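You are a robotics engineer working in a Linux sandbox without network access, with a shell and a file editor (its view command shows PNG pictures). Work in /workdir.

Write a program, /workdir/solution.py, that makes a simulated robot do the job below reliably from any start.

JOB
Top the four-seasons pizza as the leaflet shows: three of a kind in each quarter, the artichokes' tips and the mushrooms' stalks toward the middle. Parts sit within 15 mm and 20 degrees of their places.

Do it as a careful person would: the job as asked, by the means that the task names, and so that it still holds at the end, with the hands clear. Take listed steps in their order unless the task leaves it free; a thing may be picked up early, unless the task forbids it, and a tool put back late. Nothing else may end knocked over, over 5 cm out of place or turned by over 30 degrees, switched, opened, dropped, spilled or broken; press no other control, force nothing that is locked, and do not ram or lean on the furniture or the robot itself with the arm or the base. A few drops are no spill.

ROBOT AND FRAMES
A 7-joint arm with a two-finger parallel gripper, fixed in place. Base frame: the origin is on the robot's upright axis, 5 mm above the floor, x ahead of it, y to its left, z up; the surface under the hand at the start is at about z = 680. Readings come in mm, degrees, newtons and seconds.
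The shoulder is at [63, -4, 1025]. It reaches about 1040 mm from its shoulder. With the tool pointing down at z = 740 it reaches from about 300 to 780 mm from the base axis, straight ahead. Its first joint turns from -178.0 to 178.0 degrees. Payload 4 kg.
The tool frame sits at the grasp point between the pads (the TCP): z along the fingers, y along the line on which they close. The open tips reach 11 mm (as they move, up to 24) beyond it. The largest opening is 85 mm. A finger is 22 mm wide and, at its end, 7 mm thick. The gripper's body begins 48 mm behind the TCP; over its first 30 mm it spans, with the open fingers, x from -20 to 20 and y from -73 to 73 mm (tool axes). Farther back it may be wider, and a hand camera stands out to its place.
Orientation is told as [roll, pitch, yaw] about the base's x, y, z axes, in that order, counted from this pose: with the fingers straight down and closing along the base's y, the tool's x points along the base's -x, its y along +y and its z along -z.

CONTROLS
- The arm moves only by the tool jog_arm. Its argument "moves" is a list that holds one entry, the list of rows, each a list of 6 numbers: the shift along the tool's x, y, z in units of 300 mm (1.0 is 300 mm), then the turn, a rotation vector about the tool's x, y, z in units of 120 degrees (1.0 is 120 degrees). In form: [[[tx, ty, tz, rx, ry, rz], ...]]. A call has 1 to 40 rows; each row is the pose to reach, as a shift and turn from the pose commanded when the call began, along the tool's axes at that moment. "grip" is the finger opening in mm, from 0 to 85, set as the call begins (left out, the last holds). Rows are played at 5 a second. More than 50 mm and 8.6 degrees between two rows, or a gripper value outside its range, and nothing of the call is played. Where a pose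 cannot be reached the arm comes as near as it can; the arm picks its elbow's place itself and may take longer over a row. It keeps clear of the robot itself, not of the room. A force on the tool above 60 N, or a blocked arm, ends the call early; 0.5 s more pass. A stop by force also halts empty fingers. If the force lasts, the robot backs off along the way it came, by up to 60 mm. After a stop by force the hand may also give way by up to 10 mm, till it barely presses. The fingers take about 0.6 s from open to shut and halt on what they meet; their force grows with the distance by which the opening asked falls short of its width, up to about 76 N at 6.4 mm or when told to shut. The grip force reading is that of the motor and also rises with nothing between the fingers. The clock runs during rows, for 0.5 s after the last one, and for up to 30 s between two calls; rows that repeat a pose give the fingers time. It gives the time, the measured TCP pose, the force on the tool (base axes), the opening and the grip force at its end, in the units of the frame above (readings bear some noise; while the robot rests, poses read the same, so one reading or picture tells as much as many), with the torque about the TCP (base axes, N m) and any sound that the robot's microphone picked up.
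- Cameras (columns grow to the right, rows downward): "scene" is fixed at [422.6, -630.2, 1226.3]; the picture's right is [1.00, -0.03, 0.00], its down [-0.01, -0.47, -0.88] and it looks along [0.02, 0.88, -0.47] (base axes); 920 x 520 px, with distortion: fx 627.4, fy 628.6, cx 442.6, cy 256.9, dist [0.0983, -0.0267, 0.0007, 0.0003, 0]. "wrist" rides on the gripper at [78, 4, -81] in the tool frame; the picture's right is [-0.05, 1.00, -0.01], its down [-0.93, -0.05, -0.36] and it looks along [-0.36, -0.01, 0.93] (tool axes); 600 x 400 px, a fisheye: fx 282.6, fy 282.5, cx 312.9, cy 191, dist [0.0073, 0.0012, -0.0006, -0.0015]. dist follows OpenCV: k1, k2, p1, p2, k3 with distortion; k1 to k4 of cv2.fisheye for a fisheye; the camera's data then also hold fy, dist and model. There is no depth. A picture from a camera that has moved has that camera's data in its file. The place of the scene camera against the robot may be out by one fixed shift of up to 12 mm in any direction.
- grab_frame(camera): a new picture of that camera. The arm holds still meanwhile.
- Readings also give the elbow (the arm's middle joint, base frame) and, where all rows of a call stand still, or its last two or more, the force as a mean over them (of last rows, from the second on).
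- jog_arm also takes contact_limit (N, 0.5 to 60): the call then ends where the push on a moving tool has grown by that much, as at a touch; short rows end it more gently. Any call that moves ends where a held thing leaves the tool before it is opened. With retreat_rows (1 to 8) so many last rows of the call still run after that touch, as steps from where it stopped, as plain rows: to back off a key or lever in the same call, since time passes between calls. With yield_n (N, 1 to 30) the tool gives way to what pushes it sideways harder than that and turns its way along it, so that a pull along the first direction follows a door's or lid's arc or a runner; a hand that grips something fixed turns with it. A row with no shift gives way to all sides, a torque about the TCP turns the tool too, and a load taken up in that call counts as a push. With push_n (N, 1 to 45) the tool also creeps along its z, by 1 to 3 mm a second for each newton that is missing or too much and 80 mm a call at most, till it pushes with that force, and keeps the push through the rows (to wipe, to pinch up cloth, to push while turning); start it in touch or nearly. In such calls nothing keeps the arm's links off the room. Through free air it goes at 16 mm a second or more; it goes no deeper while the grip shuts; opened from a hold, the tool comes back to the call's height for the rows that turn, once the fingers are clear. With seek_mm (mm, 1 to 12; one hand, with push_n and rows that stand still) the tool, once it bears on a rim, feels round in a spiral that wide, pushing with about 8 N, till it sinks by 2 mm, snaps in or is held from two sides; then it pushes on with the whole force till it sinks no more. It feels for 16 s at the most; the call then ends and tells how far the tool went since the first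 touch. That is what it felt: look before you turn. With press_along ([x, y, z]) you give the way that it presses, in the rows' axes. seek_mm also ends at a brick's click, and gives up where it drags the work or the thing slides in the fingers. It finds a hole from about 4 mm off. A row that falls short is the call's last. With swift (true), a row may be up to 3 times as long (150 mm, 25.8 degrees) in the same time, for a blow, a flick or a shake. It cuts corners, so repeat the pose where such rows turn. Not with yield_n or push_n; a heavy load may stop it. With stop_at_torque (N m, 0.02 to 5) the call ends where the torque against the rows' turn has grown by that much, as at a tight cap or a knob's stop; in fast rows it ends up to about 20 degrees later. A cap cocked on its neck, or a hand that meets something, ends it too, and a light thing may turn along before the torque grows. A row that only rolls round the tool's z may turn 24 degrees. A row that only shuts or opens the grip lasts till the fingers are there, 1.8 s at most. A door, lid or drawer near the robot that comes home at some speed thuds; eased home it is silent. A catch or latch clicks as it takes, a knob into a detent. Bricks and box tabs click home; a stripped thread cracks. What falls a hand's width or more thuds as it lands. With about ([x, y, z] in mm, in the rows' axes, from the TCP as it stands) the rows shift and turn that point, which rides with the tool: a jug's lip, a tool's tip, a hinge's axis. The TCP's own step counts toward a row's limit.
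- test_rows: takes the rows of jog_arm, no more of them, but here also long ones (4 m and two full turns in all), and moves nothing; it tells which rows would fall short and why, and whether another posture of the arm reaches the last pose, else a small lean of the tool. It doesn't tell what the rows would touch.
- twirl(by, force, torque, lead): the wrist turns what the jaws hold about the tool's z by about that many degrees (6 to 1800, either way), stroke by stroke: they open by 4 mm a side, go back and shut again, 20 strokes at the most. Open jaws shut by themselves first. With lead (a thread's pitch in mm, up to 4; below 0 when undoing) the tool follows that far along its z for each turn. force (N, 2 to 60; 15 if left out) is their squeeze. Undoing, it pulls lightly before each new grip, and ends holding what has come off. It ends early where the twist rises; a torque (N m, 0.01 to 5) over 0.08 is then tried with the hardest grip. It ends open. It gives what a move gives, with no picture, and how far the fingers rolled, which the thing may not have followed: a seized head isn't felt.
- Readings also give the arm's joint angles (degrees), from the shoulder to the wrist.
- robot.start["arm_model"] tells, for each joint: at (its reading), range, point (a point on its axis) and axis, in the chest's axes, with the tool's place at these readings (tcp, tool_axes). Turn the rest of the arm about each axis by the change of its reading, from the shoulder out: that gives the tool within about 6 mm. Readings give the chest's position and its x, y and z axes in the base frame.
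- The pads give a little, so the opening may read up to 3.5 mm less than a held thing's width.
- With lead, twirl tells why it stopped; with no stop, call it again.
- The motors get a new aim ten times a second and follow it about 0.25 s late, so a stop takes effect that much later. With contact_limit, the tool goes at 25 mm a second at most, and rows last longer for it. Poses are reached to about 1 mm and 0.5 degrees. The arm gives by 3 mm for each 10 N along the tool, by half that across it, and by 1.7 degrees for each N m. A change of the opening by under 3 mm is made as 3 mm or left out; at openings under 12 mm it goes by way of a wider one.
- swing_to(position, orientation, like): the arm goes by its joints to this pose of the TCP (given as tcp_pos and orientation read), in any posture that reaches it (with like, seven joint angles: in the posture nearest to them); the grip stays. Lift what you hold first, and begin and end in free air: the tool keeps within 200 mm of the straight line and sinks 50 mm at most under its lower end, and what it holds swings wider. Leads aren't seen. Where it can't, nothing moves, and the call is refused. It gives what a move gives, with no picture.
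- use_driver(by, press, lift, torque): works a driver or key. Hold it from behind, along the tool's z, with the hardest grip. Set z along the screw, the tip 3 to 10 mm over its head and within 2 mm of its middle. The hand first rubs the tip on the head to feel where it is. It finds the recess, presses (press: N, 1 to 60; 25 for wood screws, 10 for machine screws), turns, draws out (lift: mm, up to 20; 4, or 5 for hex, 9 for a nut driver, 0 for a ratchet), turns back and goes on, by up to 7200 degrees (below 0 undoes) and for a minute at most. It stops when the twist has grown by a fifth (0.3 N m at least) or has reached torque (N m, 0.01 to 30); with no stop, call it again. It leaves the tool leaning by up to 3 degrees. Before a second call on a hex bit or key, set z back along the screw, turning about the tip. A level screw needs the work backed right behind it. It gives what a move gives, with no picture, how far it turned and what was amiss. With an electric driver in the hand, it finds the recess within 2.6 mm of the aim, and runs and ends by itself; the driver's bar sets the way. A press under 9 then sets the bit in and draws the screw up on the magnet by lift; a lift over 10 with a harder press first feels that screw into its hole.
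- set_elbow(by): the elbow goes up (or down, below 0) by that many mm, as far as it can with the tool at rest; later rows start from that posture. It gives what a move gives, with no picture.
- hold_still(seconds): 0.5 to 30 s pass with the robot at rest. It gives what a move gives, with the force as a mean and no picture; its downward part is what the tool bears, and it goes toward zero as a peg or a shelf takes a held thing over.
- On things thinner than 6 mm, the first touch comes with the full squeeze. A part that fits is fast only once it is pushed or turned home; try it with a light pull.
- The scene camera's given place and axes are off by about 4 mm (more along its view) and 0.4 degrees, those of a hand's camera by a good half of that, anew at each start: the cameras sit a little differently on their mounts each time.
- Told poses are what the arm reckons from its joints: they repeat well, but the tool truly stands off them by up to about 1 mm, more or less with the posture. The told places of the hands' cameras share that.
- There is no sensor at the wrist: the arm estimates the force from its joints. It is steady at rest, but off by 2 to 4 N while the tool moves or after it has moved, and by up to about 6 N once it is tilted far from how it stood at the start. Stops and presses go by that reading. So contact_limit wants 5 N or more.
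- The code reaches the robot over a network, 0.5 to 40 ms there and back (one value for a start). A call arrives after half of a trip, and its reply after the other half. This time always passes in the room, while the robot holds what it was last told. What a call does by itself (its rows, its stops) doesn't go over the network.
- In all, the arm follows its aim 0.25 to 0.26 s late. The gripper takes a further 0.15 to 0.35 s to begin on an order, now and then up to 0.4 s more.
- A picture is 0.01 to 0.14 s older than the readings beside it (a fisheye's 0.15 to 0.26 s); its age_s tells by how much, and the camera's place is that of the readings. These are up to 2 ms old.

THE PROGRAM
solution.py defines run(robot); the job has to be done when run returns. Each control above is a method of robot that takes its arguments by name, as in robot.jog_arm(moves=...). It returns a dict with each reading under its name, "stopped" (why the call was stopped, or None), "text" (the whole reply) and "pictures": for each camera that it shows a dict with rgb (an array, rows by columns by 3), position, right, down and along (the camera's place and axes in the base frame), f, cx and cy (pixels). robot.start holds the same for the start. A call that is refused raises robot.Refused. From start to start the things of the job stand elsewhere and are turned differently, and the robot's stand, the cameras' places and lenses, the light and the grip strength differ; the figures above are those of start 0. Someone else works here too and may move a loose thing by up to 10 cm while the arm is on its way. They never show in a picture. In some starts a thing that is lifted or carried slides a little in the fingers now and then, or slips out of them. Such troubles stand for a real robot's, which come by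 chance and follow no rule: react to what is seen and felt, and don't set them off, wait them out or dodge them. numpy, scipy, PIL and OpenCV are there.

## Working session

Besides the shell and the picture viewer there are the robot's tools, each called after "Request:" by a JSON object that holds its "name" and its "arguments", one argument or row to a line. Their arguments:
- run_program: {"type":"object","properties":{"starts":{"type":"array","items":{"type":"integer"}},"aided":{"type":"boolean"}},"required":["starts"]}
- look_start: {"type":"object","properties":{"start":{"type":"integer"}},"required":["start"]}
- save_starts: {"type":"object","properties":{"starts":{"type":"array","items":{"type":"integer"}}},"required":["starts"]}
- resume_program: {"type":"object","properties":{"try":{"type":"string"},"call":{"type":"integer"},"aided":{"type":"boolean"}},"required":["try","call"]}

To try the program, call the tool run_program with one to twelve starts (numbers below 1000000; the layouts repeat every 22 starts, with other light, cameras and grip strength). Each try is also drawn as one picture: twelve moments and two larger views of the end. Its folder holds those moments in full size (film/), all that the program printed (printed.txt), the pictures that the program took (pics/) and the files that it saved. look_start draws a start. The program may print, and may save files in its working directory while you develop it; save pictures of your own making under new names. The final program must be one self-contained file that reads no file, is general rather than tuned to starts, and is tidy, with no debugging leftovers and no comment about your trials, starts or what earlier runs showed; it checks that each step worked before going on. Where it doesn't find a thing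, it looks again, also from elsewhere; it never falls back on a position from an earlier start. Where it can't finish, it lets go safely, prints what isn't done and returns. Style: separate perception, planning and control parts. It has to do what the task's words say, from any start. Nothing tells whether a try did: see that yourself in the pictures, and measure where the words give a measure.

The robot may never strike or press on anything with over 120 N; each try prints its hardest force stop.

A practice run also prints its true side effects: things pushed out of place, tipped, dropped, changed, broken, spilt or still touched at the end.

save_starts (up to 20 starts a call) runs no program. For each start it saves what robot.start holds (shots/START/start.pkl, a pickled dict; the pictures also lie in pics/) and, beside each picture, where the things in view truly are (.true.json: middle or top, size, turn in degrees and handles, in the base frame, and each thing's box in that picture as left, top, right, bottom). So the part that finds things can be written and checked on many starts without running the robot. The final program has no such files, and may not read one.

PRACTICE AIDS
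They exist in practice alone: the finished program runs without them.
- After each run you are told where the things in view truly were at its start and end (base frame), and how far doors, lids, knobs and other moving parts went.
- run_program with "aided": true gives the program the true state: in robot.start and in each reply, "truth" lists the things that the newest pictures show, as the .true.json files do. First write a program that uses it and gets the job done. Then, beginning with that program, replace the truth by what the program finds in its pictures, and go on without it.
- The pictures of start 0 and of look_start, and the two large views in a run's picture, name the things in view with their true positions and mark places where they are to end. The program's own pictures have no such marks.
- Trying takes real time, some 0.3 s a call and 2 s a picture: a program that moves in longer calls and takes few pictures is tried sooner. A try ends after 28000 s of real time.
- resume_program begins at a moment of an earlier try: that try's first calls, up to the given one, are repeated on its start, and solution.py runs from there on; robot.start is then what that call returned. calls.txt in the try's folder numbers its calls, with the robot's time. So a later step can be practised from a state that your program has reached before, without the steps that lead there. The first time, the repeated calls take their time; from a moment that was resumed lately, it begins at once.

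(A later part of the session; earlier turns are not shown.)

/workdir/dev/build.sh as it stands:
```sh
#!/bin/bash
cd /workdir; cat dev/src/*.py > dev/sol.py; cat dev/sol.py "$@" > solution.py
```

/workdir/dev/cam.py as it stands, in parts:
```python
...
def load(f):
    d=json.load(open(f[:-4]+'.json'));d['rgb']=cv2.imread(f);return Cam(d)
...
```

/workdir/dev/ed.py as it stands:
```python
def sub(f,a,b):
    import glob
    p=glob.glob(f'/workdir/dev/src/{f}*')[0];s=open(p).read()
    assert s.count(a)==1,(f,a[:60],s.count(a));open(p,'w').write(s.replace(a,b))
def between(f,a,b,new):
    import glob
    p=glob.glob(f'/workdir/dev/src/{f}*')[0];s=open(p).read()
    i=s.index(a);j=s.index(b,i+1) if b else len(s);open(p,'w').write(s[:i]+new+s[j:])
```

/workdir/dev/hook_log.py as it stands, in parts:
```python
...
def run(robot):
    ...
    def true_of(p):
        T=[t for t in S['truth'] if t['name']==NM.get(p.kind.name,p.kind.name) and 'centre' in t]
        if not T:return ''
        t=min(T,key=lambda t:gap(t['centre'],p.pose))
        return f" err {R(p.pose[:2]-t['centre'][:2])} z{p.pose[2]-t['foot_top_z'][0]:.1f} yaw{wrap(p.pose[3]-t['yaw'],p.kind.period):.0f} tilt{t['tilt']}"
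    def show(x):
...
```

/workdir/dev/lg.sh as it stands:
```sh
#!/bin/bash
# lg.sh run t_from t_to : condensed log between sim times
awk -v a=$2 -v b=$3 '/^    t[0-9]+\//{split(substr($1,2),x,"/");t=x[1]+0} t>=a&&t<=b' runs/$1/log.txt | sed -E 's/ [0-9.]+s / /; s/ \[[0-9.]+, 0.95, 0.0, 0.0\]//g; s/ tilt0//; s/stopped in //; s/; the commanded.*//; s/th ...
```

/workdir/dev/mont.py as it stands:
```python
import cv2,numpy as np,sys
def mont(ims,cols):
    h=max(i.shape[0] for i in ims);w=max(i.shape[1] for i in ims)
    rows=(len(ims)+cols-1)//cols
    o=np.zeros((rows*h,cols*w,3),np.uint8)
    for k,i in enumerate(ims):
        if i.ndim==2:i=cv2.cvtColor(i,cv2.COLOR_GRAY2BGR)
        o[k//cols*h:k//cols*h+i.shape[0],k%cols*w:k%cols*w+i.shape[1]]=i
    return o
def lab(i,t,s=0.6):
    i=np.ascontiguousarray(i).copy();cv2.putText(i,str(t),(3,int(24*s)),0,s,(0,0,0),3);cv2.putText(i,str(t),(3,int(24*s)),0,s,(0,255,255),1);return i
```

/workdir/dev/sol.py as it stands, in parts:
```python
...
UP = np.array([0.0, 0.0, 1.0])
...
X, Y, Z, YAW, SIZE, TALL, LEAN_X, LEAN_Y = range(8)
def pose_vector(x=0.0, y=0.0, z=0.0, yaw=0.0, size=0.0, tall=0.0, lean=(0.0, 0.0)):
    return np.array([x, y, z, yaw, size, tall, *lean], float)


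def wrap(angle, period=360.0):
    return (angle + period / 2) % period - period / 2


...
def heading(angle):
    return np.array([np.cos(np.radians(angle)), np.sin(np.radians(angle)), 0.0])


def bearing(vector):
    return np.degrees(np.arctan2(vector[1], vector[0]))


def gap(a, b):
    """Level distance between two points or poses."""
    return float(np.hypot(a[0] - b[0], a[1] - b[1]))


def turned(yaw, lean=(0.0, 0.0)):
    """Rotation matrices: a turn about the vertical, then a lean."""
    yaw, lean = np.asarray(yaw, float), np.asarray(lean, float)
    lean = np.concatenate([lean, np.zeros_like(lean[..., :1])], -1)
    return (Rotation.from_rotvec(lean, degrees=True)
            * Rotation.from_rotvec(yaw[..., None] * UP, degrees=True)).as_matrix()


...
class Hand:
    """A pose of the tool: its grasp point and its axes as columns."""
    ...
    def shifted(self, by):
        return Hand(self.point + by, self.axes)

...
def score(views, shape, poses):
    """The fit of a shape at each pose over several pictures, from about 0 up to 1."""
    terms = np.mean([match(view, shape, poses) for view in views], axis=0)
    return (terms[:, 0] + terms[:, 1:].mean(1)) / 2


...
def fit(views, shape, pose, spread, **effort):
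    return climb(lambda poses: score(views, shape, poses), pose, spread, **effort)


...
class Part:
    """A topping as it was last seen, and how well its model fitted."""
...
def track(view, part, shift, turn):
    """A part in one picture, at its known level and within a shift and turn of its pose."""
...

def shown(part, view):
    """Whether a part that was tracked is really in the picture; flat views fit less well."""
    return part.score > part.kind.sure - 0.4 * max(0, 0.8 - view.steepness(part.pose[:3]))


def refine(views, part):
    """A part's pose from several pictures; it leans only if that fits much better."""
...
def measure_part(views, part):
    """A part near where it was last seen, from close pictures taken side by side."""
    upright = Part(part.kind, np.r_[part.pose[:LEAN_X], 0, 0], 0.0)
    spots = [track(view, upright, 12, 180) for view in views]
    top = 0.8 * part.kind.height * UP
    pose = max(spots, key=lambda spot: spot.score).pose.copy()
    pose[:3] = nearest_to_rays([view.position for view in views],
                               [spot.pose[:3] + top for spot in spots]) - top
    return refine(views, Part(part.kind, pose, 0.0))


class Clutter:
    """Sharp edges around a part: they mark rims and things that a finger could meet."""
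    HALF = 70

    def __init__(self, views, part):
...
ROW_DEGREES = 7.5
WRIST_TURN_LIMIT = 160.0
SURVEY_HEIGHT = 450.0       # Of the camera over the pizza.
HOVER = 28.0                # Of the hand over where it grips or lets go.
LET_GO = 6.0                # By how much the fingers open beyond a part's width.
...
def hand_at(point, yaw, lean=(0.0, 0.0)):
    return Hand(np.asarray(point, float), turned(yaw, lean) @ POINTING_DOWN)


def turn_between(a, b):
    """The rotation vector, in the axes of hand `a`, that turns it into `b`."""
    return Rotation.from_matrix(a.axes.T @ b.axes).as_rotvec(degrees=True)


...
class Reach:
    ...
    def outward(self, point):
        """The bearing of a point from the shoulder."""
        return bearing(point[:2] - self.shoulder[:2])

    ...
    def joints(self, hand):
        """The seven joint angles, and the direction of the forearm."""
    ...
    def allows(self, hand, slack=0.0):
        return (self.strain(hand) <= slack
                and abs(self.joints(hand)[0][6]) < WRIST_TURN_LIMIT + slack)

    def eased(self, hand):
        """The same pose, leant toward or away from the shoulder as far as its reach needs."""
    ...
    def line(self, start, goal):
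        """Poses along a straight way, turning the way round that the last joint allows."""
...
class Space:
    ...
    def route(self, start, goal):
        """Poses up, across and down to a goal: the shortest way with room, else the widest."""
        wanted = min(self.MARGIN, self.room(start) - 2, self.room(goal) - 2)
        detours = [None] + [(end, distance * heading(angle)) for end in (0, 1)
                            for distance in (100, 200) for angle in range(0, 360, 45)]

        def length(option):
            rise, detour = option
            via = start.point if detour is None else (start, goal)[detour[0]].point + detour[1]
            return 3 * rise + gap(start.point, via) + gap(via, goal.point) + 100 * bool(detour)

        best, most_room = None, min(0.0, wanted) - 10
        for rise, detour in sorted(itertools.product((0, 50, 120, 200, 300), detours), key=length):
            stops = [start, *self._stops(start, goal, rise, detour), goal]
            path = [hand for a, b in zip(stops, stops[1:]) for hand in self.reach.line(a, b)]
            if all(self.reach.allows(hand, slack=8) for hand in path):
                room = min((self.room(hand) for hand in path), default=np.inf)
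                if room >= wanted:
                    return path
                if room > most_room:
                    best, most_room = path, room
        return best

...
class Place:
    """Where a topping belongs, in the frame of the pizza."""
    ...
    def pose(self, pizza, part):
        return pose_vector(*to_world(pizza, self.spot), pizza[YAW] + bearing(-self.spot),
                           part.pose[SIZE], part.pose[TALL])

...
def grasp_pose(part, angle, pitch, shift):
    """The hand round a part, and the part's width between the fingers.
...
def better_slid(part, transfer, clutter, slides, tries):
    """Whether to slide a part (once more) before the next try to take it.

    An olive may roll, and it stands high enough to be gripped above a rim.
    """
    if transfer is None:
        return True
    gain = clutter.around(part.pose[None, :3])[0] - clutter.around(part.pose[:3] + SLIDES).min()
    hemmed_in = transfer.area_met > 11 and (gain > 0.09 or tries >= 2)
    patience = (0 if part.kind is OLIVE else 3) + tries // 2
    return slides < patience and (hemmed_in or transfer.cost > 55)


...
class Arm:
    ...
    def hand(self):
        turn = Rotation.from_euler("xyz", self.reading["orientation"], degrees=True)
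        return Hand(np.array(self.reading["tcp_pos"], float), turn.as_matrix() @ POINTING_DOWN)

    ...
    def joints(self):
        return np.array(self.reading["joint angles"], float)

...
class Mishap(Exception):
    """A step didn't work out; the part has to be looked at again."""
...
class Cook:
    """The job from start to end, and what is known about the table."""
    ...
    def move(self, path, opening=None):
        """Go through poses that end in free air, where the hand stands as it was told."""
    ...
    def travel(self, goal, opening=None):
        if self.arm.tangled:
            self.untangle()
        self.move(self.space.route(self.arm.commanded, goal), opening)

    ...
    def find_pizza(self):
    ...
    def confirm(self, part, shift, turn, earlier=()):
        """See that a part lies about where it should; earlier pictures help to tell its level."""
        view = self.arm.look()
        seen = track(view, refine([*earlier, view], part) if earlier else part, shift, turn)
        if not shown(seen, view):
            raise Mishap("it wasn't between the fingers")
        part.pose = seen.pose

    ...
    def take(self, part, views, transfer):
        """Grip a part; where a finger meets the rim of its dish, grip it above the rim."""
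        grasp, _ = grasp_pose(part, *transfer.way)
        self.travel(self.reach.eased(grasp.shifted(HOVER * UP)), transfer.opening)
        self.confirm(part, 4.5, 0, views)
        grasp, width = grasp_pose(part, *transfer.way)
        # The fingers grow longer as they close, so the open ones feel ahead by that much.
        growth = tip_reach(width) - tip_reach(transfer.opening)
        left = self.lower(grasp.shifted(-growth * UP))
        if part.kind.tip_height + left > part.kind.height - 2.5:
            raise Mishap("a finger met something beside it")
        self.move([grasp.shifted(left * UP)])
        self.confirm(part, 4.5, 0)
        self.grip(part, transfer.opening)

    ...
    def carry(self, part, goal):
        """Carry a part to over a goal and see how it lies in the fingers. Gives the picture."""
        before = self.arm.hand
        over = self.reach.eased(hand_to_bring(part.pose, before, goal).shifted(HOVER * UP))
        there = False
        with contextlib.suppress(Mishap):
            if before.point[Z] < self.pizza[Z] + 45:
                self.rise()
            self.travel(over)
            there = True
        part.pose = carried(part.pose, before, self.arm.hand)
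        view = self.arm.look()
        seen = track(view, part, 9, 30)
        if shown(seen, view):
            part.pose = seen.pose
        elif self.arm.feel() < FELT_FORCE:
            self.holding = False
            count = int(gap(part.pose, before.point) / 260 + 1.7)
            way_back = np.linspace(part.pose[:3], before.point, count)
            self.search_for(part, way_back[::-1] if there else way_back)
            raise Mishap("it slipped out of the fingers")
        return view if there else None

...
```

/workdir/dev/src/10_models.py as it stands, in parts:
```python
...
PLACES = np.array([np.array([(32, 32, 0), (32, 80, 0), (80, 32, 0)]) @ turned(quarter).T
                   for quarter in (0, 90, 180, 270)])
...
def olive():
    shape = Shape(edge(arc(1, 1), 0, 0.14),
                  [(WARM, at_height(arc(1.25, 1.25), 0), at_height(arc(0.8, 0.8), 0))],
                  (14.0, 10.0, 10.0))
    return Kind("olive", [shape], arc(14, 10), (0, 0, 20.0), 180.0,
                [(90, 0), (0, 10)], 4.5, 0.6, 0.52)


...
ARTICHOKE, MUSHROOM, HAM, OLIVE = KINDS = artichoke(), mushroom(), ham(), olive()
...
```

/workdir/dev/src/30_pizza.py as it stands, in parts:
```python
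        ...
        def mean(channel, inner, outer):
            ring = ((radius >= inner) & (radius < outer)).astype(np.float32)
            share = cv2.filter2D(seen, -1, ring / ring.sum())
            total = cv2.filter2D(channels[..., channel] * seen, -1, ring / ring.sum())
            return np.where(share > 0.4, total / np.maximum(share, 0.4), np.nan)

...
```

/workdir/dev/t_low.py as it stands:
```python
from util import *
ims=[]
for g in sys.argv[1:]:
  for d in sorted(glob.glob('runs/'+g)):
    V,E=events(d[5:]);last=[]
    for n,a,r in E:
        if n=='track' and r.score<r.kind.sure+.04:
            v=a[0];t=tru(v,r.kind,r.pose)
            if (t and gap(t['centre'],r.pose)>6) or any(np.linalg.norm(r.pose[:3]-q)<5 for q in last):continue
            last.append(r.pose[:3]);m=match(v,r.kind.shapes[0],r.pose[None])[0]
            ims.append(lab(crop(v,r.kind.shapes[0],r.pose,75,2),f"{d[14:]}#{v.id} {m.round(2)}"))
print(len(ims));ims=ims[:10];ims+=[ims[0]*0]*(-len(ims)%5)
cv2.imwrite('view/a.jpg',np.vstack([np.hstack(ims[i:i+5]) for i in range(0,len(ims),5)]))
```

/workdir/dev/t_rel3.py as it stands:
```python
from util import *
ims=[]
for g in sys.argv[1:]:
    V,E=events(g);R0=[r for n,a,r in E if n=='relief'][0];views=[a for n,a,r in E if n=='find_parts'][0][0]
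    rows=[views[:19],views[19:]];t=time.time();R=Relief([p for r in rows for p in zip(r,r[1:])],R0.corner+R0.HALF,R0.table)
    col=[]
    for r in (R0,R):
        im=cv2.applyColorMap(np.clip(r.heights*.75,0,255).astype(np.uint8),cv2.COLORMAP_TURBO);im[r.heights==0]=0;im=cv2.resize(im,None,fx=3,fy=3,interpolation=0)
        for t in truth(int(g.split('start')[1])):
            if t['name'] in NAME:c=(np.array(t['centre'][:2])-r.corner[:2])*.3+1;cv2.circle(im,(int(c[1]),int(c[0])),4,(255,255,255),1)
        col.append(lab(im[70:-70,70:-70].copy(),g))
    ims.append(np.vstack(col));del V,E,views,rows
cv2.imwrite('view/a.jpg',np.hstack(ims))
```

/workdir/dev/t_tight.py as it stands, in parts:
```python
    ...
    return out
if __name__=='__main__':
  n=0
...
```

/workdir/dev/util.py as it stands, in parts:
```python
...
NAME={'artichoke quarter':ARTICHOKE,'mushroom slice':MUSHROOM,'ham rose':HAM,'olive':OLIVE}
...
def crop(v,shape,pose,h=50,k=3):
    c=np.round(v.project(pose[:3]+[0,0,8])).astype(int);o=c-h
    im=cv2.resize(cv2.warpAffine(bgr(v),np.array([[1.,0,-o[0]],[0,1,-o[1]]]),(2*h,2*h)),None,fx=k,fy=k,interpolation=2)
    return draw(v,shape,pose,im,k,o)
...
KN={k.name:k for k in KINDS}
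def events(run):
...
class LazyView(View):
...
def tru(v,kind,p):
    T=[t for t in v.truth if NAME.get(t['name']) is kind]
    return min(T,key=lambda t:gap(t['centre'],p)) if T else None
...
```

```bash
cd /workdir; N=60 J=1 bash dev/lg.sh 023_start29 455 514 200 | head -50; echo; N=60 bash dev/lg.sh 023_start33 200 260 170 | head -50
```

```text
t455 [422.5 450.6 908.1] y-124 l0 w44.6/45.2 g0.0 F[-1.1 0.8 -1.3] j[38 45 -26 68 19 70 -8]  
track[97] mush [425.0 454.0 849.2 -125.4] [1.0 0.95 0.06 0.08] s0.82 err [0.0 0.0] z1.2 yaw-0 tilt1
FILL ham rose [-32.0 -32.0]
t459 [605.6 121.8 925.3] y-168 l0 off 2.0 0.2 w44.6/45.2 g0.0 F[0.3 -0.4 -1.4] j[3 40 -16 71 11 69 -8]  
t460 [620.3 42.4 925.1] y-168 l0 w44.6/45.2 g0.0 F[-0.5 1.0 -0.7] j[-4 40 -15 71 10 69 0]  
mp[99] ham  [645.2 79.8 839.4 124.0] s0.70 err [-0.8 -0.2] z-1.6 yaw-48
plan[99] [280.0 0.0 0.0 49.1 0.0 0.0]
t467 [645.2 80.2 895.5] y-46 l0 w49.1/49.0 g0.1 F[-0.6 0.0 0.9] j[-10 52 -42 65 33 74 105]  
t469 [645.2 80.5 895.9] y-46 l0 w49.1/49.0 g0.1 F[-0.4 -0.4 -0.1] j[5 45 -4 66 4 68 123]  
track[100] ham  [646.3 79.5 841.8 177.6] s0.71 err [0.3 -0.5] z0.8 yaw6
t473 [646.6 78.9 871.4] y7 l0 off 2.7 0.3 w49.1/49.0 g1.4 F[-1.4 -0.5 4.3] j[-2 48 -20 67 16 66 168]  
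t474 [646.6 78.9 875.8] y7 l0 w49.1/49.0 g0.1 F[0.5 0.6 0.1] j[-2 48 -20 67 16 67 169]  
t476 [645.9 79.3 872.0] y8 l0 w49.1/49.0 g0.1 F[0.8 1.2 0.2] j[-2 48 -20 67 16 66 169]  
LEFT 3.2
t477 [647.2 80.1 873.2] y8 l0 off 1.2 0.2 w49.1/49.0 g0.1 F[-0.2 0.6 -0.3] j[-2 48 -20 67 16 66 169]  
track[101] ham  [647.0 80.1 841.8 173.8] s0.71 err [-0.0 0.1] z0.8 yaw2
t478 [646.6 80.1 873.7] y7 l0 w34.0/33.8 g0.0 F[-0.3 0.4 0.4] j[-2 48 -20 67 16 66 168]  
feel 34.0 33.8 0.08 0.1 0.0 0.1 0.1
t483 [646.6 80.0 873.7] y7 l0 w49.1/49.0 g0.0 F[-0.5 0.2 -0.1] j[-2 48 -20 67 16 66 168]  
t484 [646.6 80.0 873.8] y7 l0 w33.7/33.8 g0.0 F[-0.5 0.2 0.2] j[-2 48 -20 67 16 66 168]  
feel 33.7 33.8 0.08 0.1 0.1 0.0 0.1
t489 [646.6 80.0 873.8] y7 l0 w49.1/49.0 g0.1 F[-0.5 0.2 -0.1] j[-2 48 -20 67 16 66 168]  
t491 [646.6 80.0 873.9] y7 l0 w33.3/33.4 g0.4 F[-0.6 0.3 0.0] j[-2 48 -20 67 16 66 168]  
feel 33.3 33.4 0.70 0.3 0.9 0.8 0.8
t495 [646.4 80.0 905.3] y7 l0 w33.3/33.4 g0.9 F[-0.9 0.3 -0.6] j[-2 46 -21 64 16 71 169]  
track[102] ham  [646.6 80.2 873.2 172.1] [1.0 0.95 -0.0 0.0] s0.66 err [0.6 0.2] z1.2 yaw0
track[103] ham  [646.7 80.2 873.2 173.0] [1.0 0.95 -0.0 0.0] s0.66 err [-0.3 0.2] z1.2 yaw1
track[104] ham  [646.5 80.3 873.2 172.9] [1.0 0.95 -0.0 0.0] s0.66 err [0.5 0.3] z1.2 yaw1
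track[105] ham  [646.5 80.3 873.2 173.1] [1.0 0.95 -0.0 0.0] s0.66 err [0.5 0.3] z1.2 yaw1
PRINT ham rose: its place wasn't reached
t502 [647.0 79.9 873.8] y7 l0 off 8.7 0.3 w33.3/33.4 g1.5 F[-0.1 -0.9 0.3] j[-2 48 -21 67 17 66 168] STOP row 7: touch
t504 [645.9 80.1 876.7] y8 l0 off 1.2 0.6 w33.3/33.4 g0.6 F[-0.4 0.0 -1.5] j[-2 48 -21 67 17 67 169]  
t505 [646.8 79.6 874.8] y7 l0 w33.3/33.4 g1.2 F[0.0 0.4 -1.4] j[-2 48 -21 66 17 67 168]  
LEFT 9.1
t506 [646.7 79.7 874.8] y7 l0 w40.4/40.3 g0.1 F[-0.3 0.3 -1.2] j[-2 48 -21 67 17 66 168]  
t508 [646.3 79.5 906.8] y7 l0 w40.4/40.3 g0.1 F[0.0 0.2 -0.9] j[-2 46 -21 65 16 71 168]  
PRINT ham rose: there is no free way
t510 [646.8 79.8 939.1] y7 l0 w40.4/40.3 g0.1 F[0.8 0.7 -1.0] j[-2 45 -22 61 16 75 169]  
PRINT ham rose: there is no free way
t513 [646.7 79.7 971.2] y7 l0 w40.4/40.3 g0.0 F[0.1 0.7 -0.5] j[-2 44 -22 57 16 80 170]  
PRINT ham rose: there is no free way
PRINT ham rose: there is no free way
PRINT ham rose: there is no free way
PRINT ham rose: there is no free way
PRINT ham rose: there is no free way
PRINT ham rose: there is no free way
PRINT ham rose: there is no free way
PRINT ham rose: there is no free way
PRINT ham rose: there is no free way
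FILL ham rose [-32.0 -80.0]

t200 [643.4 407.6 883.9] y-158 l10 w27.4/27.9 g0.6 F[-0.4 -0.9 -0.2]  
t203 [632.3 121.5 885.8] y156 l10 w27.4/27.9 g0.6 F[0.6 1.8 1.2]  
track[58] arti [629.3 123.0 856.5 159.6] [0.97 0.95 -0.03 -0.31] s0.58 err [3.3 -0.0] z3.5 yaw3
pizza_in_place[58] True
t206 [631.1 122.5 858.0] y153 l10 w27.4/27.9 g0.4 F[0.1 1.1 2.6]  
t208 [631.1 122.5 857.9] y153 l10 w34.9/34.9 g0.0 F[0.0 1.3 1.8]  
t210 [631.4 123.1 890.2] y153 l10 w34.9/34.9 g0.1 F[1.0 -0.3 0.8]  
track[59] arti [625.6 125.4 828.4 156.9] [0.97 0.95 0.27 0.09] s0.78 err [0.6 0.4] z1.4 yaw3
FILL artichoke [80.0 32.0]
t213 [306.6 395.0 918.1] y-169 l0 off 1.4 0.4 w34.9/34.9 g0.0 F[0.2 0.1 -0.3]  
t215 [323.0 317.1 919.8] y-168 l0 w34.9/34.9 g0.0 F[0.5 1.9 0.6]  
mp[61] arti [364.9 364.7 816.6 132.6] s0.78 err [0.9 -0.3] z2.6 yaw1
plan[61] [90.0 0.0 0.0 41.4 0.0 2.0]
t219 [369.7 360.2 872.2] y133 l0 w41.4/42.0 g0.1 F[0.4 -1.7 1.0]  
t221 [370.0 360.5 872.6] y133 l0 w41.4/42.0 g0.1 F[0.9 -1.5 0.5]  
track[62] arti [364.8 364.3 815.8 133.5] s0.74 err [0.8 -0.7] z1.8 yaw1
t224 [368.7 359.5 842.2] y133 l0 w41.4/42.0 g0.0 F[1.0 0.8 0.5]  
t225 [368.9 359.3 843.4] y133 l0 w41.4/42.0 g0.0 F[1.1 0.7 -0.2]  
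track[63] arti [364.2 364.3 815.8 133.0] s0.72 err [0.2 -0.7] z1.8 yaw1
t227 [368.9 359.3 843.4] y133 l0 w27.4/27.9 g0.0 F[1.2 0.7 -0.1]  
feel 27.4 27.9 0.08 0.2 0.1 0.0 0.0
t232 [368.9 359.3 843.3] y133 l0 w41.4/42.0 g0.0 F[1.2 0.6 -0.1]  
t234 [368.9 359.3 843.3] y133 l0 w27.0/27.5 g1.2 F[1.1 0.6 -0.2]  
feel 27.0 27.5 1.40 1.3 1.5 1.5 1.3
t238 [368.7 359.3 875.7] y133 l0 w27.0/27.5 g0.9 F[0.6 0.5 -2.6]  
t242 [583.6 71.4 884.5] y112 l1 w27.0/27.5 g1.8 F[-1.0 0.4 -0.5]  
track[64] arti [583.9 69.1 857.0 127.7] [0.97 0.95 0.02 0.22] s0.51 err [2.9 -8.9] z2.0 yaw17
pizza_in_place[64] True
t246 [581.6 80.7 856.9] y95 l0 w27.0/27.5 g1.6 F[-0.2 -0.8 2.5]  
t248 [581.4 80.2 855.9] y95 l0 w34.5/34.4 g0.0 F[-0.4 -0.3 -1.1]  
t249 [581.6 80.7 887.8] y95 l0 off 1.1 0.3 w34.5/34.4 g0.0 F[0.3 -1.0 -1.2]  
track[65] arti [579.9 87.1 828.4 90.9] [0.97 0.95 -0.18 -0.22] s0.60 err [-1.1 0.1] z1.4 yaw-3 tilt20
t252 [615.9 139.3 929.8] y95 l0 off 1.3 0.3 w34.5/34.4 g0.0 F[0.4 -1.7 -0.2]  
t253 [537.8 132.2 929.2] y96 l0 w34.5/34.4 g0.1 F[1.2 -0.5 0.4]  
mp[67] arti [581.8 84.8 833.5 95.7] s0.66 err [0.8 -2.2] z6.5 yaw2 tilt20
plan[67] [90.0 0.0 0.0 41.4 0.0 0.0]
t256 [582.9 78.2 889.8] y96 l0 w41.4/41.6 g0.1 F[-2.0 0.0 -0.1]  
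track[68] arti [580.3 83.6 834.1 95.6] s0.60 err [-0.7 -3.4] z7.1 yaw2 tilt20
t260 [580.6 77.9 860.6] y96 l0 w41.4/41.6 g0.1 F[0.2 -0.3 -0.1]  
```

```bash
cd /workdir && python3 dev/t_rel3.py 023_start29 020_start7
```

```text
(no output)
```

View /workdir/view/a.jpg

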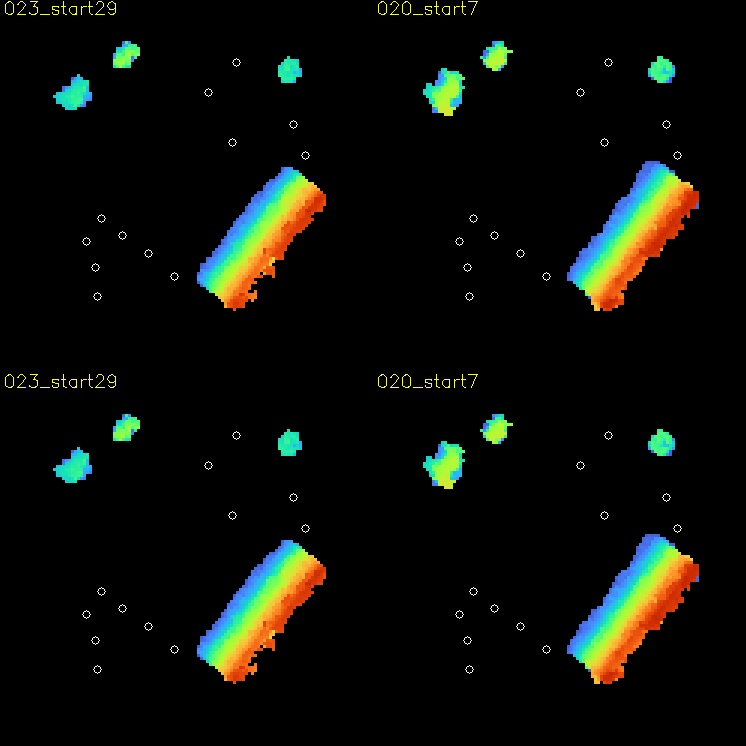

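```bash
cd /workdir && sed -n 60,75p dev/util.py; N=80 bash dev/lg.sh 023_start33 259 330 170 | grep -v "^t" | head -24; cat > dev/t_hand.py <<'EOF'
from util import *
if len(sys.argv)>1:
    C=[]
    for d in sum((sorted(glob.glob('runs/'+g)) for g in sys.argv[1:]),[]):
        V,E=events(d[5:]);prev=None
        for n,a,r in E:
            if n=='track' and a[2:]==[9,30]:
                v,p=a[:2];T=[t for t in v.truth if NAME.get(t['name']) is p.kind and 'centre' in t]
                if T:t=min(T,key=lambda t:gap(t['centre'],p.pose));C.append((d[6:].replace('_start','/'),{**v.__dict__,'hand':(v.hand.point,v.hand.axes)},p.kind.name,p.pose,r.pose,r.score,t))
    pickle.dump(C,open('dev/hand.pkl','wb'))
C=pickle.load(open('dev/hand.pkl','rb'))
def mk(r):
    v=LazyView.__new__(LazyView);v.__dict__.update(r);v.hand=Hand(*r['hand']);return v
def err(p,t,k):return np.r_[(np.r_[p[:2]-t['centre'][:2],0]@turned(t['yaw']))[:2],p[2]-t['foot_top_z'][0],wrap(p[3]-t['yaw'],k.period)]
if __name__=='__main__':
  S={}
  for d,v,k,p0,p1,s,t in C:
    k=KN[k];e0,e1=err(p0,t,k),err(p1,t,k)
    if abs(e0[2])>15:continue
    S.setdefault(k.name,[]).append(np.r_[e0,e1])
    if max(np.hypot(*e0[:2]),np.hypot(*e1[:2]))>4 or (k in KINDS[:2] and max(abs(e0[3]),abs(e1[3]))>6):print(d,v['id'],k.name[:4],e0.round(),e1.round(),round(s,2),'tilt',t['tilt'])
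  for k,x in S.items():print(k,len(x),np.mean(x,0).round(1),np.std(x,0).round(1))
EOF
python3 dev/t_hand.py '018*' '02[0123]*'
```

```text
def tru(v,kind,p):
    T=[t for t in v.truth if NAME.get(t['name']) is kind]
    return min(T,key=lambda t:gap(t['centre'],p)) if T else None
def cut(v,p,h=60,k=2):
    c=np.round(v.project(np.asarray(p[:3],float))).astype(int);o=c-h
    return cv2.resize(cv2.warpAffine(bgr(v),np.array([[1.,0,-o[0]],[0,1,-o[1]]]),(2*h,2*h)),None,fx=k,fy=k,interpolation=2)
feel 27.4 27.5 0.95 1.2 1.1 0.5 1.0
pizza_in_place[70] True
mp[73] arti [580.3 84.7 829.0 106.3] s0.80 err [1.3 -1.3] z2.0 yaw0
plan[73] [90.0 0.0 0.0 41.4 0.0 10.0]
feel 27.4 27.9 0.52 0.4 0.4 0.6 0.7
pizza_in_place[76] True
FILL mushroom [-32.0 32.0]
mp[79] mush [454.7 714.7 817.2 110.1] s0.81 err [-0.3 0.7] z3.2 yaw0 tilt1
plan[79] [180.0 34.0 0.0 48.8 0.0 13.1]
feel 34.7 35.3 0.52 0.7 0.6 0.1 0.7
20/6 61 arti [-0.  0.  1. -2.] [-6.  1.  1.  2.] 0.61 tilt 0
21/5 64 arti [-0. -0.  2.  0.] [-7.  0.  2.  8.] 0.44 tilt 0
22/10 61 arti [-1. -0.  2.  1.] [-6. -0.  2.  5.] 0.57 tilt 0
22/18 70 arti [-1.  1.  0.  2.] [-4. -0.  0.  2.] 0.53 tilt 0
22/18 112 oliv [  4.  -0.   0. -19.] [ -1.   1.   0. -24.] 0.73 tilt 0
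22/19 64 arti [-1. -1.  2.  1.] [-6.  1.  2.  6.] 0.5 tilt 0
23/24 61 arti [-0.  0.  2. -1.] [-6.  0.  2. 10.] 0.59 tilt 0
23/24 67 arti [-0. -0.  1. -2.] [-6.  1.  1.  6.] 0.58 tilt 0
23/29 70 arti [-3.  1.  2.  4.] [-8.  1.  2.  4.] 0.54 tilt 0
23/33 64 arti [-0.  0.  2.  0.] [-9.  1.  2. 17.] 0.51 tilt 0
23/33 70 arti [-7. -0.  7.  0.] [-7. -0.  7.  3.] 0.55 tilt 19
23/33 76 arti [-1. -0.  3. -1.] [-9.  1.  3. 14.] 0.51 tilt 0
23/39 52 arti [-2.  0. -0.  4.] [-10.   0.  -0.  -2.] 0.5 tilt 0
artichoke 93 [-0.9 -0.   1.3  0.4 -1.7 -0.   1.3  1.2] [1.1 0.6 1.3 1.3 2.3 0.7 1.3 3.1]
mushroom 88 [-0.1 -0.1  0.9 -0.1  0.1 -0.   0.9  0.1] [0.6 0.5 1.  0.7 0.6 0.5 1.  0.9]
ham rose 95 [-0.1 -0.   0.6  3.6 -0.2 -0.   0.6  3.8] [0.6 0.5 1.2 2.9 0.6 0.6 1.2 5.8]
olive 108 [ 0.  -0.1  1.1 -0.1 -0.  -0.4  1.1 -3.1] [0.9 0.5 1.2 4.6 0.7 0.6 1.2 7.1]
```

```bash
cd /workdir && cat > dev/t_hand2.py <<'EOF'
from t_hand import *
ims=[];G={}
for d,v,k,p0,p1,s,t in C:
    k=KN[k];e0,e1=err(p0,t,k),err(p1,t,k)
    if abs(e0[2])>15:continue
    v=mk(v);sh=k.shapes[0]
    near=np.array([p0+pose_vector(x,y,0,a) for x in(-1.5,0,1.5) for y in(-1.5,0,1.5) for a in(-3,0,3)]);s0=score([v],sh,near).max()
    # simulated true slide: prior is off by 6 mm along the pads, or by 15 degrees
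    sims=[score([v],sh,near+o).max() for o in (pose_vector(*6*v.hand.axes[:2,0]),pose_vector(*-6*v.hand.axes[:2,0]),pose_vector(yaw=15))]
    G.setdefault(k.name,[]).append([s-s0,*(s-np.array(sims))])
    if k is ARTICHOKE and abs(e1[0])>5.5:
        ims.append(np.vstack([lab(crop(v,sh,p,60,2),f'{d} {q:.2f}') for p,q in((p0,s0),(p1,s))]))
for k,x in G.items():print(k,np.percentile(x,[5,50,95,100],axis=0).T.round(2).tolist())
cv2.imwrite('view/a.jpg',np.hstack(ims[-7:]))
EOF
python3 dev/t_hand2.py
```

```text
artichoke [[0.01, 0.02, 0.05, 0.07], [0.03, 0.1, 0.27, 0.52], [0.15, 0.28, 0.43, 0.46], [0.08, 0.15, 0.21, 0.27]]
mushroom [[0.0, 0.02, 0.07, 0.12], [0.26, 0.42, 0.53, 0.66], [0.33, 0.53, 0.7, 0.75], [0.18, 0.24, 0.3, 0.33]]
ham rose [[0.01, 0.03, 0.08, 0.11], [0.35, 0.44, 0.5, 0.54], [0.36, 0.44, 0.49, 0.51], [0.04, 0.09, 0.15, 0.19]]
olive [[0.01, 0.03, 0.06, 0.26], [0.31, 0.44, 0.64, 0.74], [0.29, 0.48, 0.64, 0.7], [0.02, 0.06, 0.12, 0.28]]
```

View /workdir/view/a.jpg

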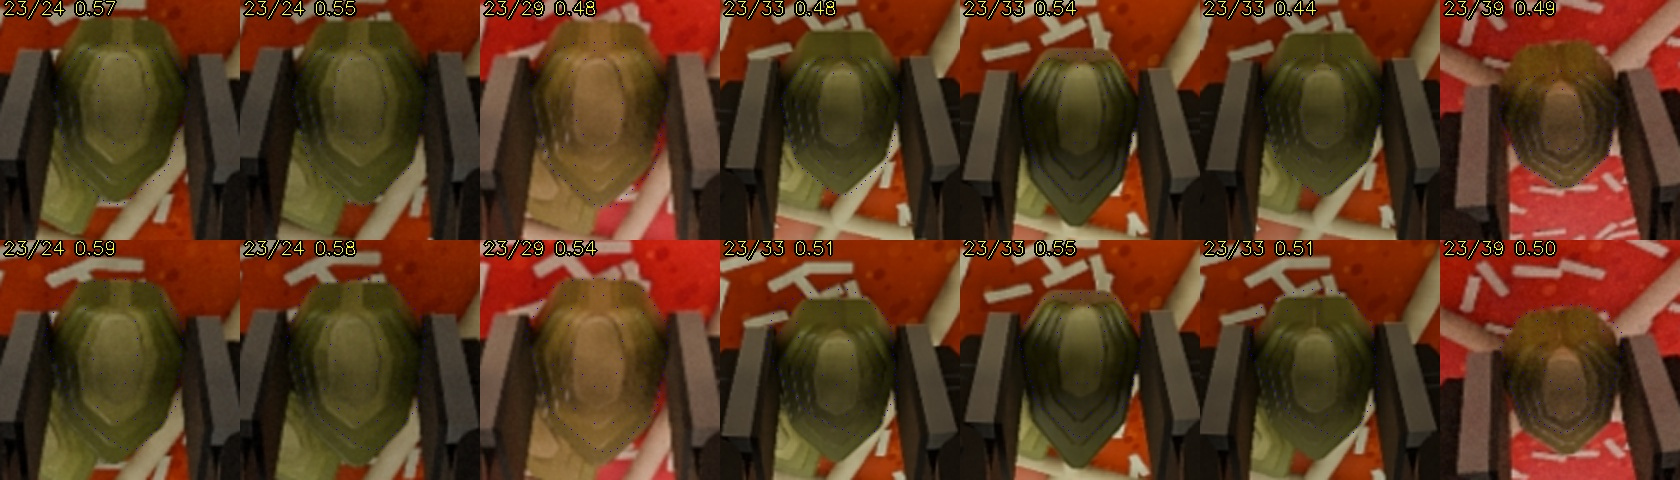

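```bash
cd /workdir && python3 - <<'EOF'
import sys;sys.path.insert(0,'/workdir/dev')
from ed import *
sub('40','''def shown(part, view):''','''def track_held(view, part):
    """A part in the fingers: as it was gripped, unless another pose fits clearly better."""
    seen = track(view, part, 9, 30)
    near = part.pose + [pose_vector(x, y, 0, 2 * turn)
                        for x, y, turn in itertools.product((-1.5, 0, 1.5), repeat=3)]
    slid = seen.score > score([view], part.kind.shapes[0], near).max() + 0.1
    return seen if slid else Part(part.kind, part.pose, seen.score)


def shown(part, view):''')
sub('80','seen = track(view, part, 9, 30)','seen = track_held(view, part)')
sub('80','''        if self.arm.tangled:
''','''        if self.arm.tangled or not self.reach.allows(self.arm.commanded, SLACK - 1):
''')
sub('55','self.reach.allows(hand, slack=8)','self.reach.allows(hand, SLACK)')
sub('50','''WRIST_TURN_LIMIT = 160.0
''','''WRIST_TURN_LIMIT = 160.0
SLACK = 8.0                 # By how much the arm may pass its easy reach on the way.
''')
sub('80','''        grasp, _ = grasp_pose(part, *transfer.way)
        self.travel(self.reach.eased(grasp.shifted(HOVER * UP)), transfer.opening)
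        self.confirm(part, 4.5, 0, views)
        grasp, width = grasp_pose(part, *transfer.way)
''','''        planned, _ = grasp_pose(part, *transfer.way)
        self.travel(self.reach.eased(planned.shifted(HOVER * UP)), transfer.opening)
        self.confirm(part, 4.5, 0, views)
        grasp, width = grasp_pose(part, *transfer.way)
        if abs(turn_between(planned, grasp)[Z]) > 18 or not self.reach.allows(grasp, SLACK):
            raise Mishap("it lay otherwise than planned for")
''')
sub('80','part.kind.height - 2.5:','part.kind.height - 3.5:')
sub('60','''    hemmed_in = transfer.area_met > 11 and (gain > 0.09 or tries >= 2)
''','''    signs_of_a_rim = sum([transfer.area_met > 11, gain > 0.09, tries > 0])
''')
sub('60','(hemmed_in or transfer.cost > 55)','(signs_of_a_rim >= 2 or transfer.cost > 55)')
EOF
cat > dev/t_x.py <<'EOF'
from util import *
D={}
for d in sorted(glob.glob('runs/02[0123]*')):
    V,E=events(d[5:]);last=None
    for n,a,r in E:
        if n=='measure_part':last=r
        if n=='track' and last is not None and a[2:]==[4.5,0]:
            if r.score>.42:D.setdefault(r.kind.name,[]).append((round(abs(wrap(r.pose[3]-last.pose[3],r.kind.period))),round(r.score,2)))
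            last=None
for k,x in D.items():print(k,len(x),[a for a,b in sorted(x)[-8:]],sorted(b for a,b in x)[:8])
EOF
python3 dev/t_x.py; python3 dev/t_low.py '023*'
cat > dev/hook_unt.py <<'EOF'

def run(robot):
    c=Cook(robot);c.find_pizza()
    for j7,r,az in((170,620,0),(-171,560,10),(174,800,-20)):
        p=c.pizza[:3]+[0,0,130];p[:2]=(r*heading(bearing(p)+az))[:2]
        if r>700:p[2]+=280
        h=min((c.reach.eased(hand_at(p,y)) for y in range(360)),key=lambda h:abs(c.reach.joints(h)[0][6]-j7))
        c.move(c.reach.line(c.arm.commanded,h));print('at',c.arm.joints.round(),c.arm.reading['time'])
        c.travel(c.reach.eased(hand_at(c.pizza[:3]+[0,0,400],c.reach.outward(c.pizza)+180)));print('out',c.arm.joints.round(),c.arm.reading['time'])
EOF
bash dev/build.sh dev/hook_unt.py
```

```text
artichoke 94 [2, 2, 2, 3, 3, 3, 3, 4] [0.58, 0.6, 0.6, 0.6, 0.61, 0.61, 0.61, 0.61]
mushroom 89 [1, 1, 1, 1, 1, 1, 1, 1] [0.73, 0.74, 0.76, 0.76, 0.76, 0.76, 0.77, 0.77]
ham rose 77 [6, 7, 7, 18, 36, 41, 41, 54] [0.56, 0.64, 0.66, 0.68, 0.68, 0.69, 0.69, 0.69]
olive 84 [4, 5, 5, 5, 6, 8, 12, 20] [0.52, 0.65, 0.66, 0.67, 0.69, 0.69, 0.71, 0.71]
3
```

View /workdir/view/a.jpg

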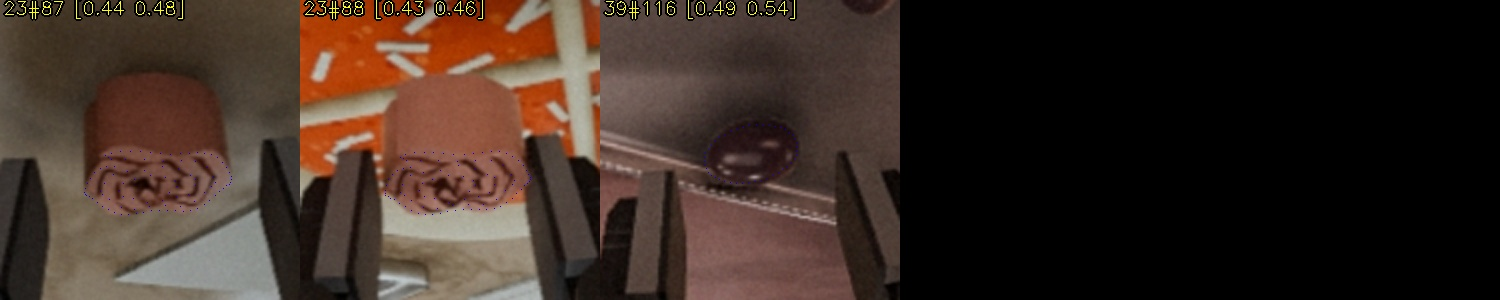

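Request:
{"name": "run_program", "arguments": {
  "starts": [33],
  "aided": true
}}

```text
start 33: the program ran to its end; ended at 67 s after 18 calls; force stops 0; side effects: none; picture: runs/024_start33/film.png
truly, at the start (base frame, mm): artichoke quarter middle [649.0, 388.0, 825.0], turned -157.0 degrees; artichoke quarter middle [677.0, 623.0, 821.0], turned 53.0 degrees; artichoke quarter middle [364.0, 365.0, 821.0], turned 132.0 degrees; mushroom slice middle [645.0, -346.0, 821.0], turned 90.0 degrees; mushroom slice middle [455.0, 714.0, 821.0], turned 110.0 degrees; mushroom slice middle [664.0, -136.0, 825.0], turned -2.0 degrees; ham rose middle [348.0, 461.0, 823.0], turned -167.0 degrees; ham rose middle [422.0, -129.0, 823.0], turned 151.0 degrees; ham rose middle [766.0, -155.0, 823.0], turned 179.0 degrees; olive middle [674.0, -221.0, 829.0], turned -158.0 degrees; olive middle [299.0, 579.0, 825.0], turned 159.0 degrees; olive middle [444.0, -258.0, 825.0], turned 58.0 degrees; pizza base middle [552.0, 156.0, 829.0], turned -91.0 degrees; pizza tin middle [552.0, 156.0, 823.0], turned -91.0 degrees
truly, at the end (base frame, mm): artichoke quarter middle [649.0, 388.0, 825.0], turned -157.0 degrees; artichoke quarter middle [677.0, 623.0, 821.0], turned 53.0 degrees; artichoke quarter middle [364.0, 365.0, 821.0], turned 132.0 degrees; mushroom slice middle [645.0, -346.0, 821.0], turned 90.0 degrees; mushroom slice middle [455.0, 714.0, 821.0], turned 110.0 degrees; mushroom slice middle [664.0, -136.0, 825.0], turned -2.0 degrees; ham rose middle [348.0, 461.0, 823.0], turned -167.0 degrees; ham rose middle [422.0, -129.0, 823.0], turned 151.0 degrees; ham rose middle [766.0, -155.0, 823.0], turned 179.0 degrees; olive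 middle [674.0, -221.0, 829.0], turned -158.0 degrees; olive middle [299.0, 579.0, 825.0], turned 159.0 degrees; olive middle [444.0, -258.0, 825.0], turned 58.0 degrees; pizza base middle [552.0, 156.0, 829.0], turned -91.0 degrees; pizza tin middle [552.0, 156.0, 823.0], turned -91.0 degrees
at [ 10.  40. -14.  67.  10.  75. 163.] 15.3
out [ 18.  28.   2.  35.  -1. 110.   1.] 28.6
at [  47.   33.   31.   82.  -17.   70. -156.] 34.2
out [ 19.  28.   4.  35.  -2. 110.   1.] 47.5
at [ -9.  39. -17.  27.  14.  76. 170.] 53.7
out [ 16.  29.  -5.  35.   3. 111.  -1.] 67.3
```

```bash
cd /workdir && python3 - <<'EOF'
import sys;sys.path.insert(0,'/workdir/dev')
from ed import *
sub('40','''                               [spot.pose[:3] + top for spot in spots]) - top
    return refine(views, Part(part.kind, pose, 0.0))
''','''                               [spot.pose[:3] + top for spot in spots]) - top
    if part.kind is HAM:
        # Its spiral fits nearly as well when it is turned by one of its waves.
        pose, _ = max((fit(views, HAM.shapes[0], pose + pose_vector(yaw=turn),
                           pose_vector(0.5, 0.5, 1, 6)) for turn in range(-75, 76, 25)),
                      key=lambda found: found[1])
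    return refine(views, Part(part.kind, pose, 0.0))
''')
sub('10','4.5, 0.6, 0.52)','4.5, 0.6, 0.48)')
EOF
cat > dev/t_x.py <<'EOF'
from util import *
o=[];T=0
for d in sorted(glob.glob('runs/02[0123]*')):
    V,E=events(d[5:])
    for n,a,r in E:
        if n=='measure_part' and r.kind is HAM and r.score>.45:
            t=tru(a[0][0],HAM,r.pose);t0=time.time();q=measure_part(*a);T=time.time()-t0;o.append((round(wrap(r.pose[3]-t['yaw'])),round(wrap(q.pose[3]-t['yaw'])),round(q.score-r.score,2)))
print(len(o),T,[x for x in o if max(abs(x[0]),abs(x[1]))>10],np.std(o,0),np.mean(o,0))
EOF
python3 dev/t_x.py; cat dev/t_abs.py; python3 dev/t_abs.py '02[13]*' 2>&1 | tail -8
```

```text
86 1.3419585227966309 [(-38, 1, 0.11), (-40, 3, 0.09), (24, 3, 0.04), (-33, 3, 0.07), (-48, 0, 0.09)] [9.41 1.55 0.02] [0.66 2.29 0.  ]
from util import *
import collections
S=collections.defaultdict(list)
for g in sys.argv[1:]:
  for d in sorted(glob.glob('runs/'+g)):
    V,E=events(d[5:])
    for n,a,r in E:
        if n=='track' and np.linalg.norm(a[0].position-r.pose[:3])<200:
            v=a[0];t=tru(v,r.kind,r.pose);ok=bool(t and np.linalg.norm(t['centre']-r.pose[:3]-7*UP)<9)
            S[(r.kind.name[:3],{0:'take',30:'hand',15:'left'}[a[3]],ok)].append(round(r.score*100))
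            if r.kind is ARTICHOKE and a[3]==30 and r.score<.5:print(ok,match(v,r.kind.shapes[0],r.pose[None])[0])
        if n=='measure_part':
            t=tru(a[0][0],r.kind,r.pose);S[(r.kind.name[:3],'exam',bool(t and gap(t['centre'],r.pose)<5))].append(round(r.score*100))
for k in sorted(S):print(*k,len(S[k]),sorted(S[k],reverse=not k[2])[:10])
mus hand False 1 [39]
mus hand True 36 [69, 69, 71, 71, 72, 72, 73, 73, 73, 73]
mus left True 36 [78, 79, 79, 80, 80, 80, 81, 81, 81, 81]
mus take True 85 [72, 74, 75, 76, 76, 76, 76, 77, 77, 77]
oli exam True 42 [71, 73, 78, 79, 84, 85, 85, 85, 85, 86]
oli hand True 39 [70, 71, 72, 72, 73, 73, 74, 74, 74, 75]
oli left True 39 [81, 81, 82, 82, 82, 83, 84, 84, 85, 85]
oli take True 79 [52, 59, 66, 66, 66, 68, 69, 69, 70, 71]
```

```bash
cd /workdir && python3 dev/t_abs.py '01[58]*' '02[0123]*' 2>&1 | grep False; cat dev/t_fp.py | head -30; bash dev/build.sh dev/hook_log.py
```

```text
False [0.16 0.31 0.12]
False [0.26 0.15 0.68]
False [0.29 0.67 0.33]
False [0.31 0.62 0.74]
art exam False 6 [26, 24, 22, 18, 18, 16]
art hand False 6 [51, 51, 50, 39, 34, 19]
art take False 5 [23, 21, 20, 17, 15]
ham exam False 3 [13, 11, 9]
ham take False 2 [8, 4]
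mus exam False 10 [48, 45, 41, 39, 36, 31, 31, 28, 18, 16]
mus hand False 31 [44, 43, 42, 42, 42, 42, 42, 41, 41, 41]
mus take False 1 [14]
from util import *
import collections
S=collections.defaultdict(list)
for g in sys.argv[1:]:
 for d in sorted(glob.glob('runs/'+g)):
    if not os.path.exists(d+'/ev.pkl'):continue
    V,E=events(d[5:])
    for n,a,r in E:
        if n=='find_parts':
            T=[t for v in a[0] for t in v.truth]
            if not T:continue
            for p in r:
                near=[t['name'] for t in T if t['name'] in NAME and gap(t['centre'],p.pose)<14]
                ok=any(NAME[x] is p.kind for x in near)
                if ok or not near:S[(len(a[0])>9,p.kind.name[:3],ok)].append(round(p.score*100))
for k in sorted(S):print('survey' if k[0] else 'search',*k[1:],len(S[k]),sorted(S[k],reverse=not k[2])[:14])
```

```bash
cd /workdir && cat > dev/t_x.py <<'EOF'
from util import *
import collections
S=collections.defaultdict(list)
for d in sorted(glob.glob('runs/02[123]*')):
    V,E=events(d[5:]);pv,pz=[(a[0],r) for n,a,r in E if n=='quarter_turn'][0]
    left=[a[0] for n,a,r in E if n=='track' and a[2:]==[9,15]][0]
    for k in KINDS:
        P=Part(k,pose_vector(size=pz[SIZE],tall=.95),1)
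        for sp in PLACES[3][:2]:
            P.pose=Place(k,sp).pose(pz,P)
            S[k.name,'inspect'].append(max(track(v,P,6,15).score for v in pv));S[k.name,'confirm'].append(track(left,P,9,15).score)
    for n,a,r in E:
        if n=='track' and a[2:]==[6,15]:S[r.kind.name,'true'].append(-r.score)
for k in sorted(S):print(k,np.sort(S[k])[-6:])
EOF
python3 dev/t_x.py
```

```text
('artichoke', 'confirm') [0.26 0.27 0.3  0.3  0.31 0.35]
('artichoke', 'inspect') [0.23 0.23 0.24 0.24 0.25 0.26]
('artichoke', 'true') [-0.72 -0.72 -0.72 -0.71 -0.71 -0.71]
('ham rose', 'confirm') [0.24 0.25 0.25 0.26 0.27 0.29]
('ham rose', 'inspect') [0.15 0.15 0.16 0.16 0.16 0.22]
('ham rose', 'true') [-0.52 -0.5  -0.5  -0.48 -0.48 -0.46]
('mushroom', 'confirm') [0.33 0.33 0.34 0.35 0.35 0.35]
('mushroom', 'inspect') [0.32 0.32 0.32 0.33 0.33 0.34]
('mushroom', 'true') [-0.71 -0.71 -0.71 -0.69 -0.69 -0.69]
('olive', 'confirm') [0.4  0.41 0.43 0.45 0.51 0.51]
('olive', 'inspect') [0.26 0.27 0.27 0.29 0.29 0.32]
('olive', 'true') [-0.77 -0.76 -0.76 -0.76 -0.75 -0.58]
```

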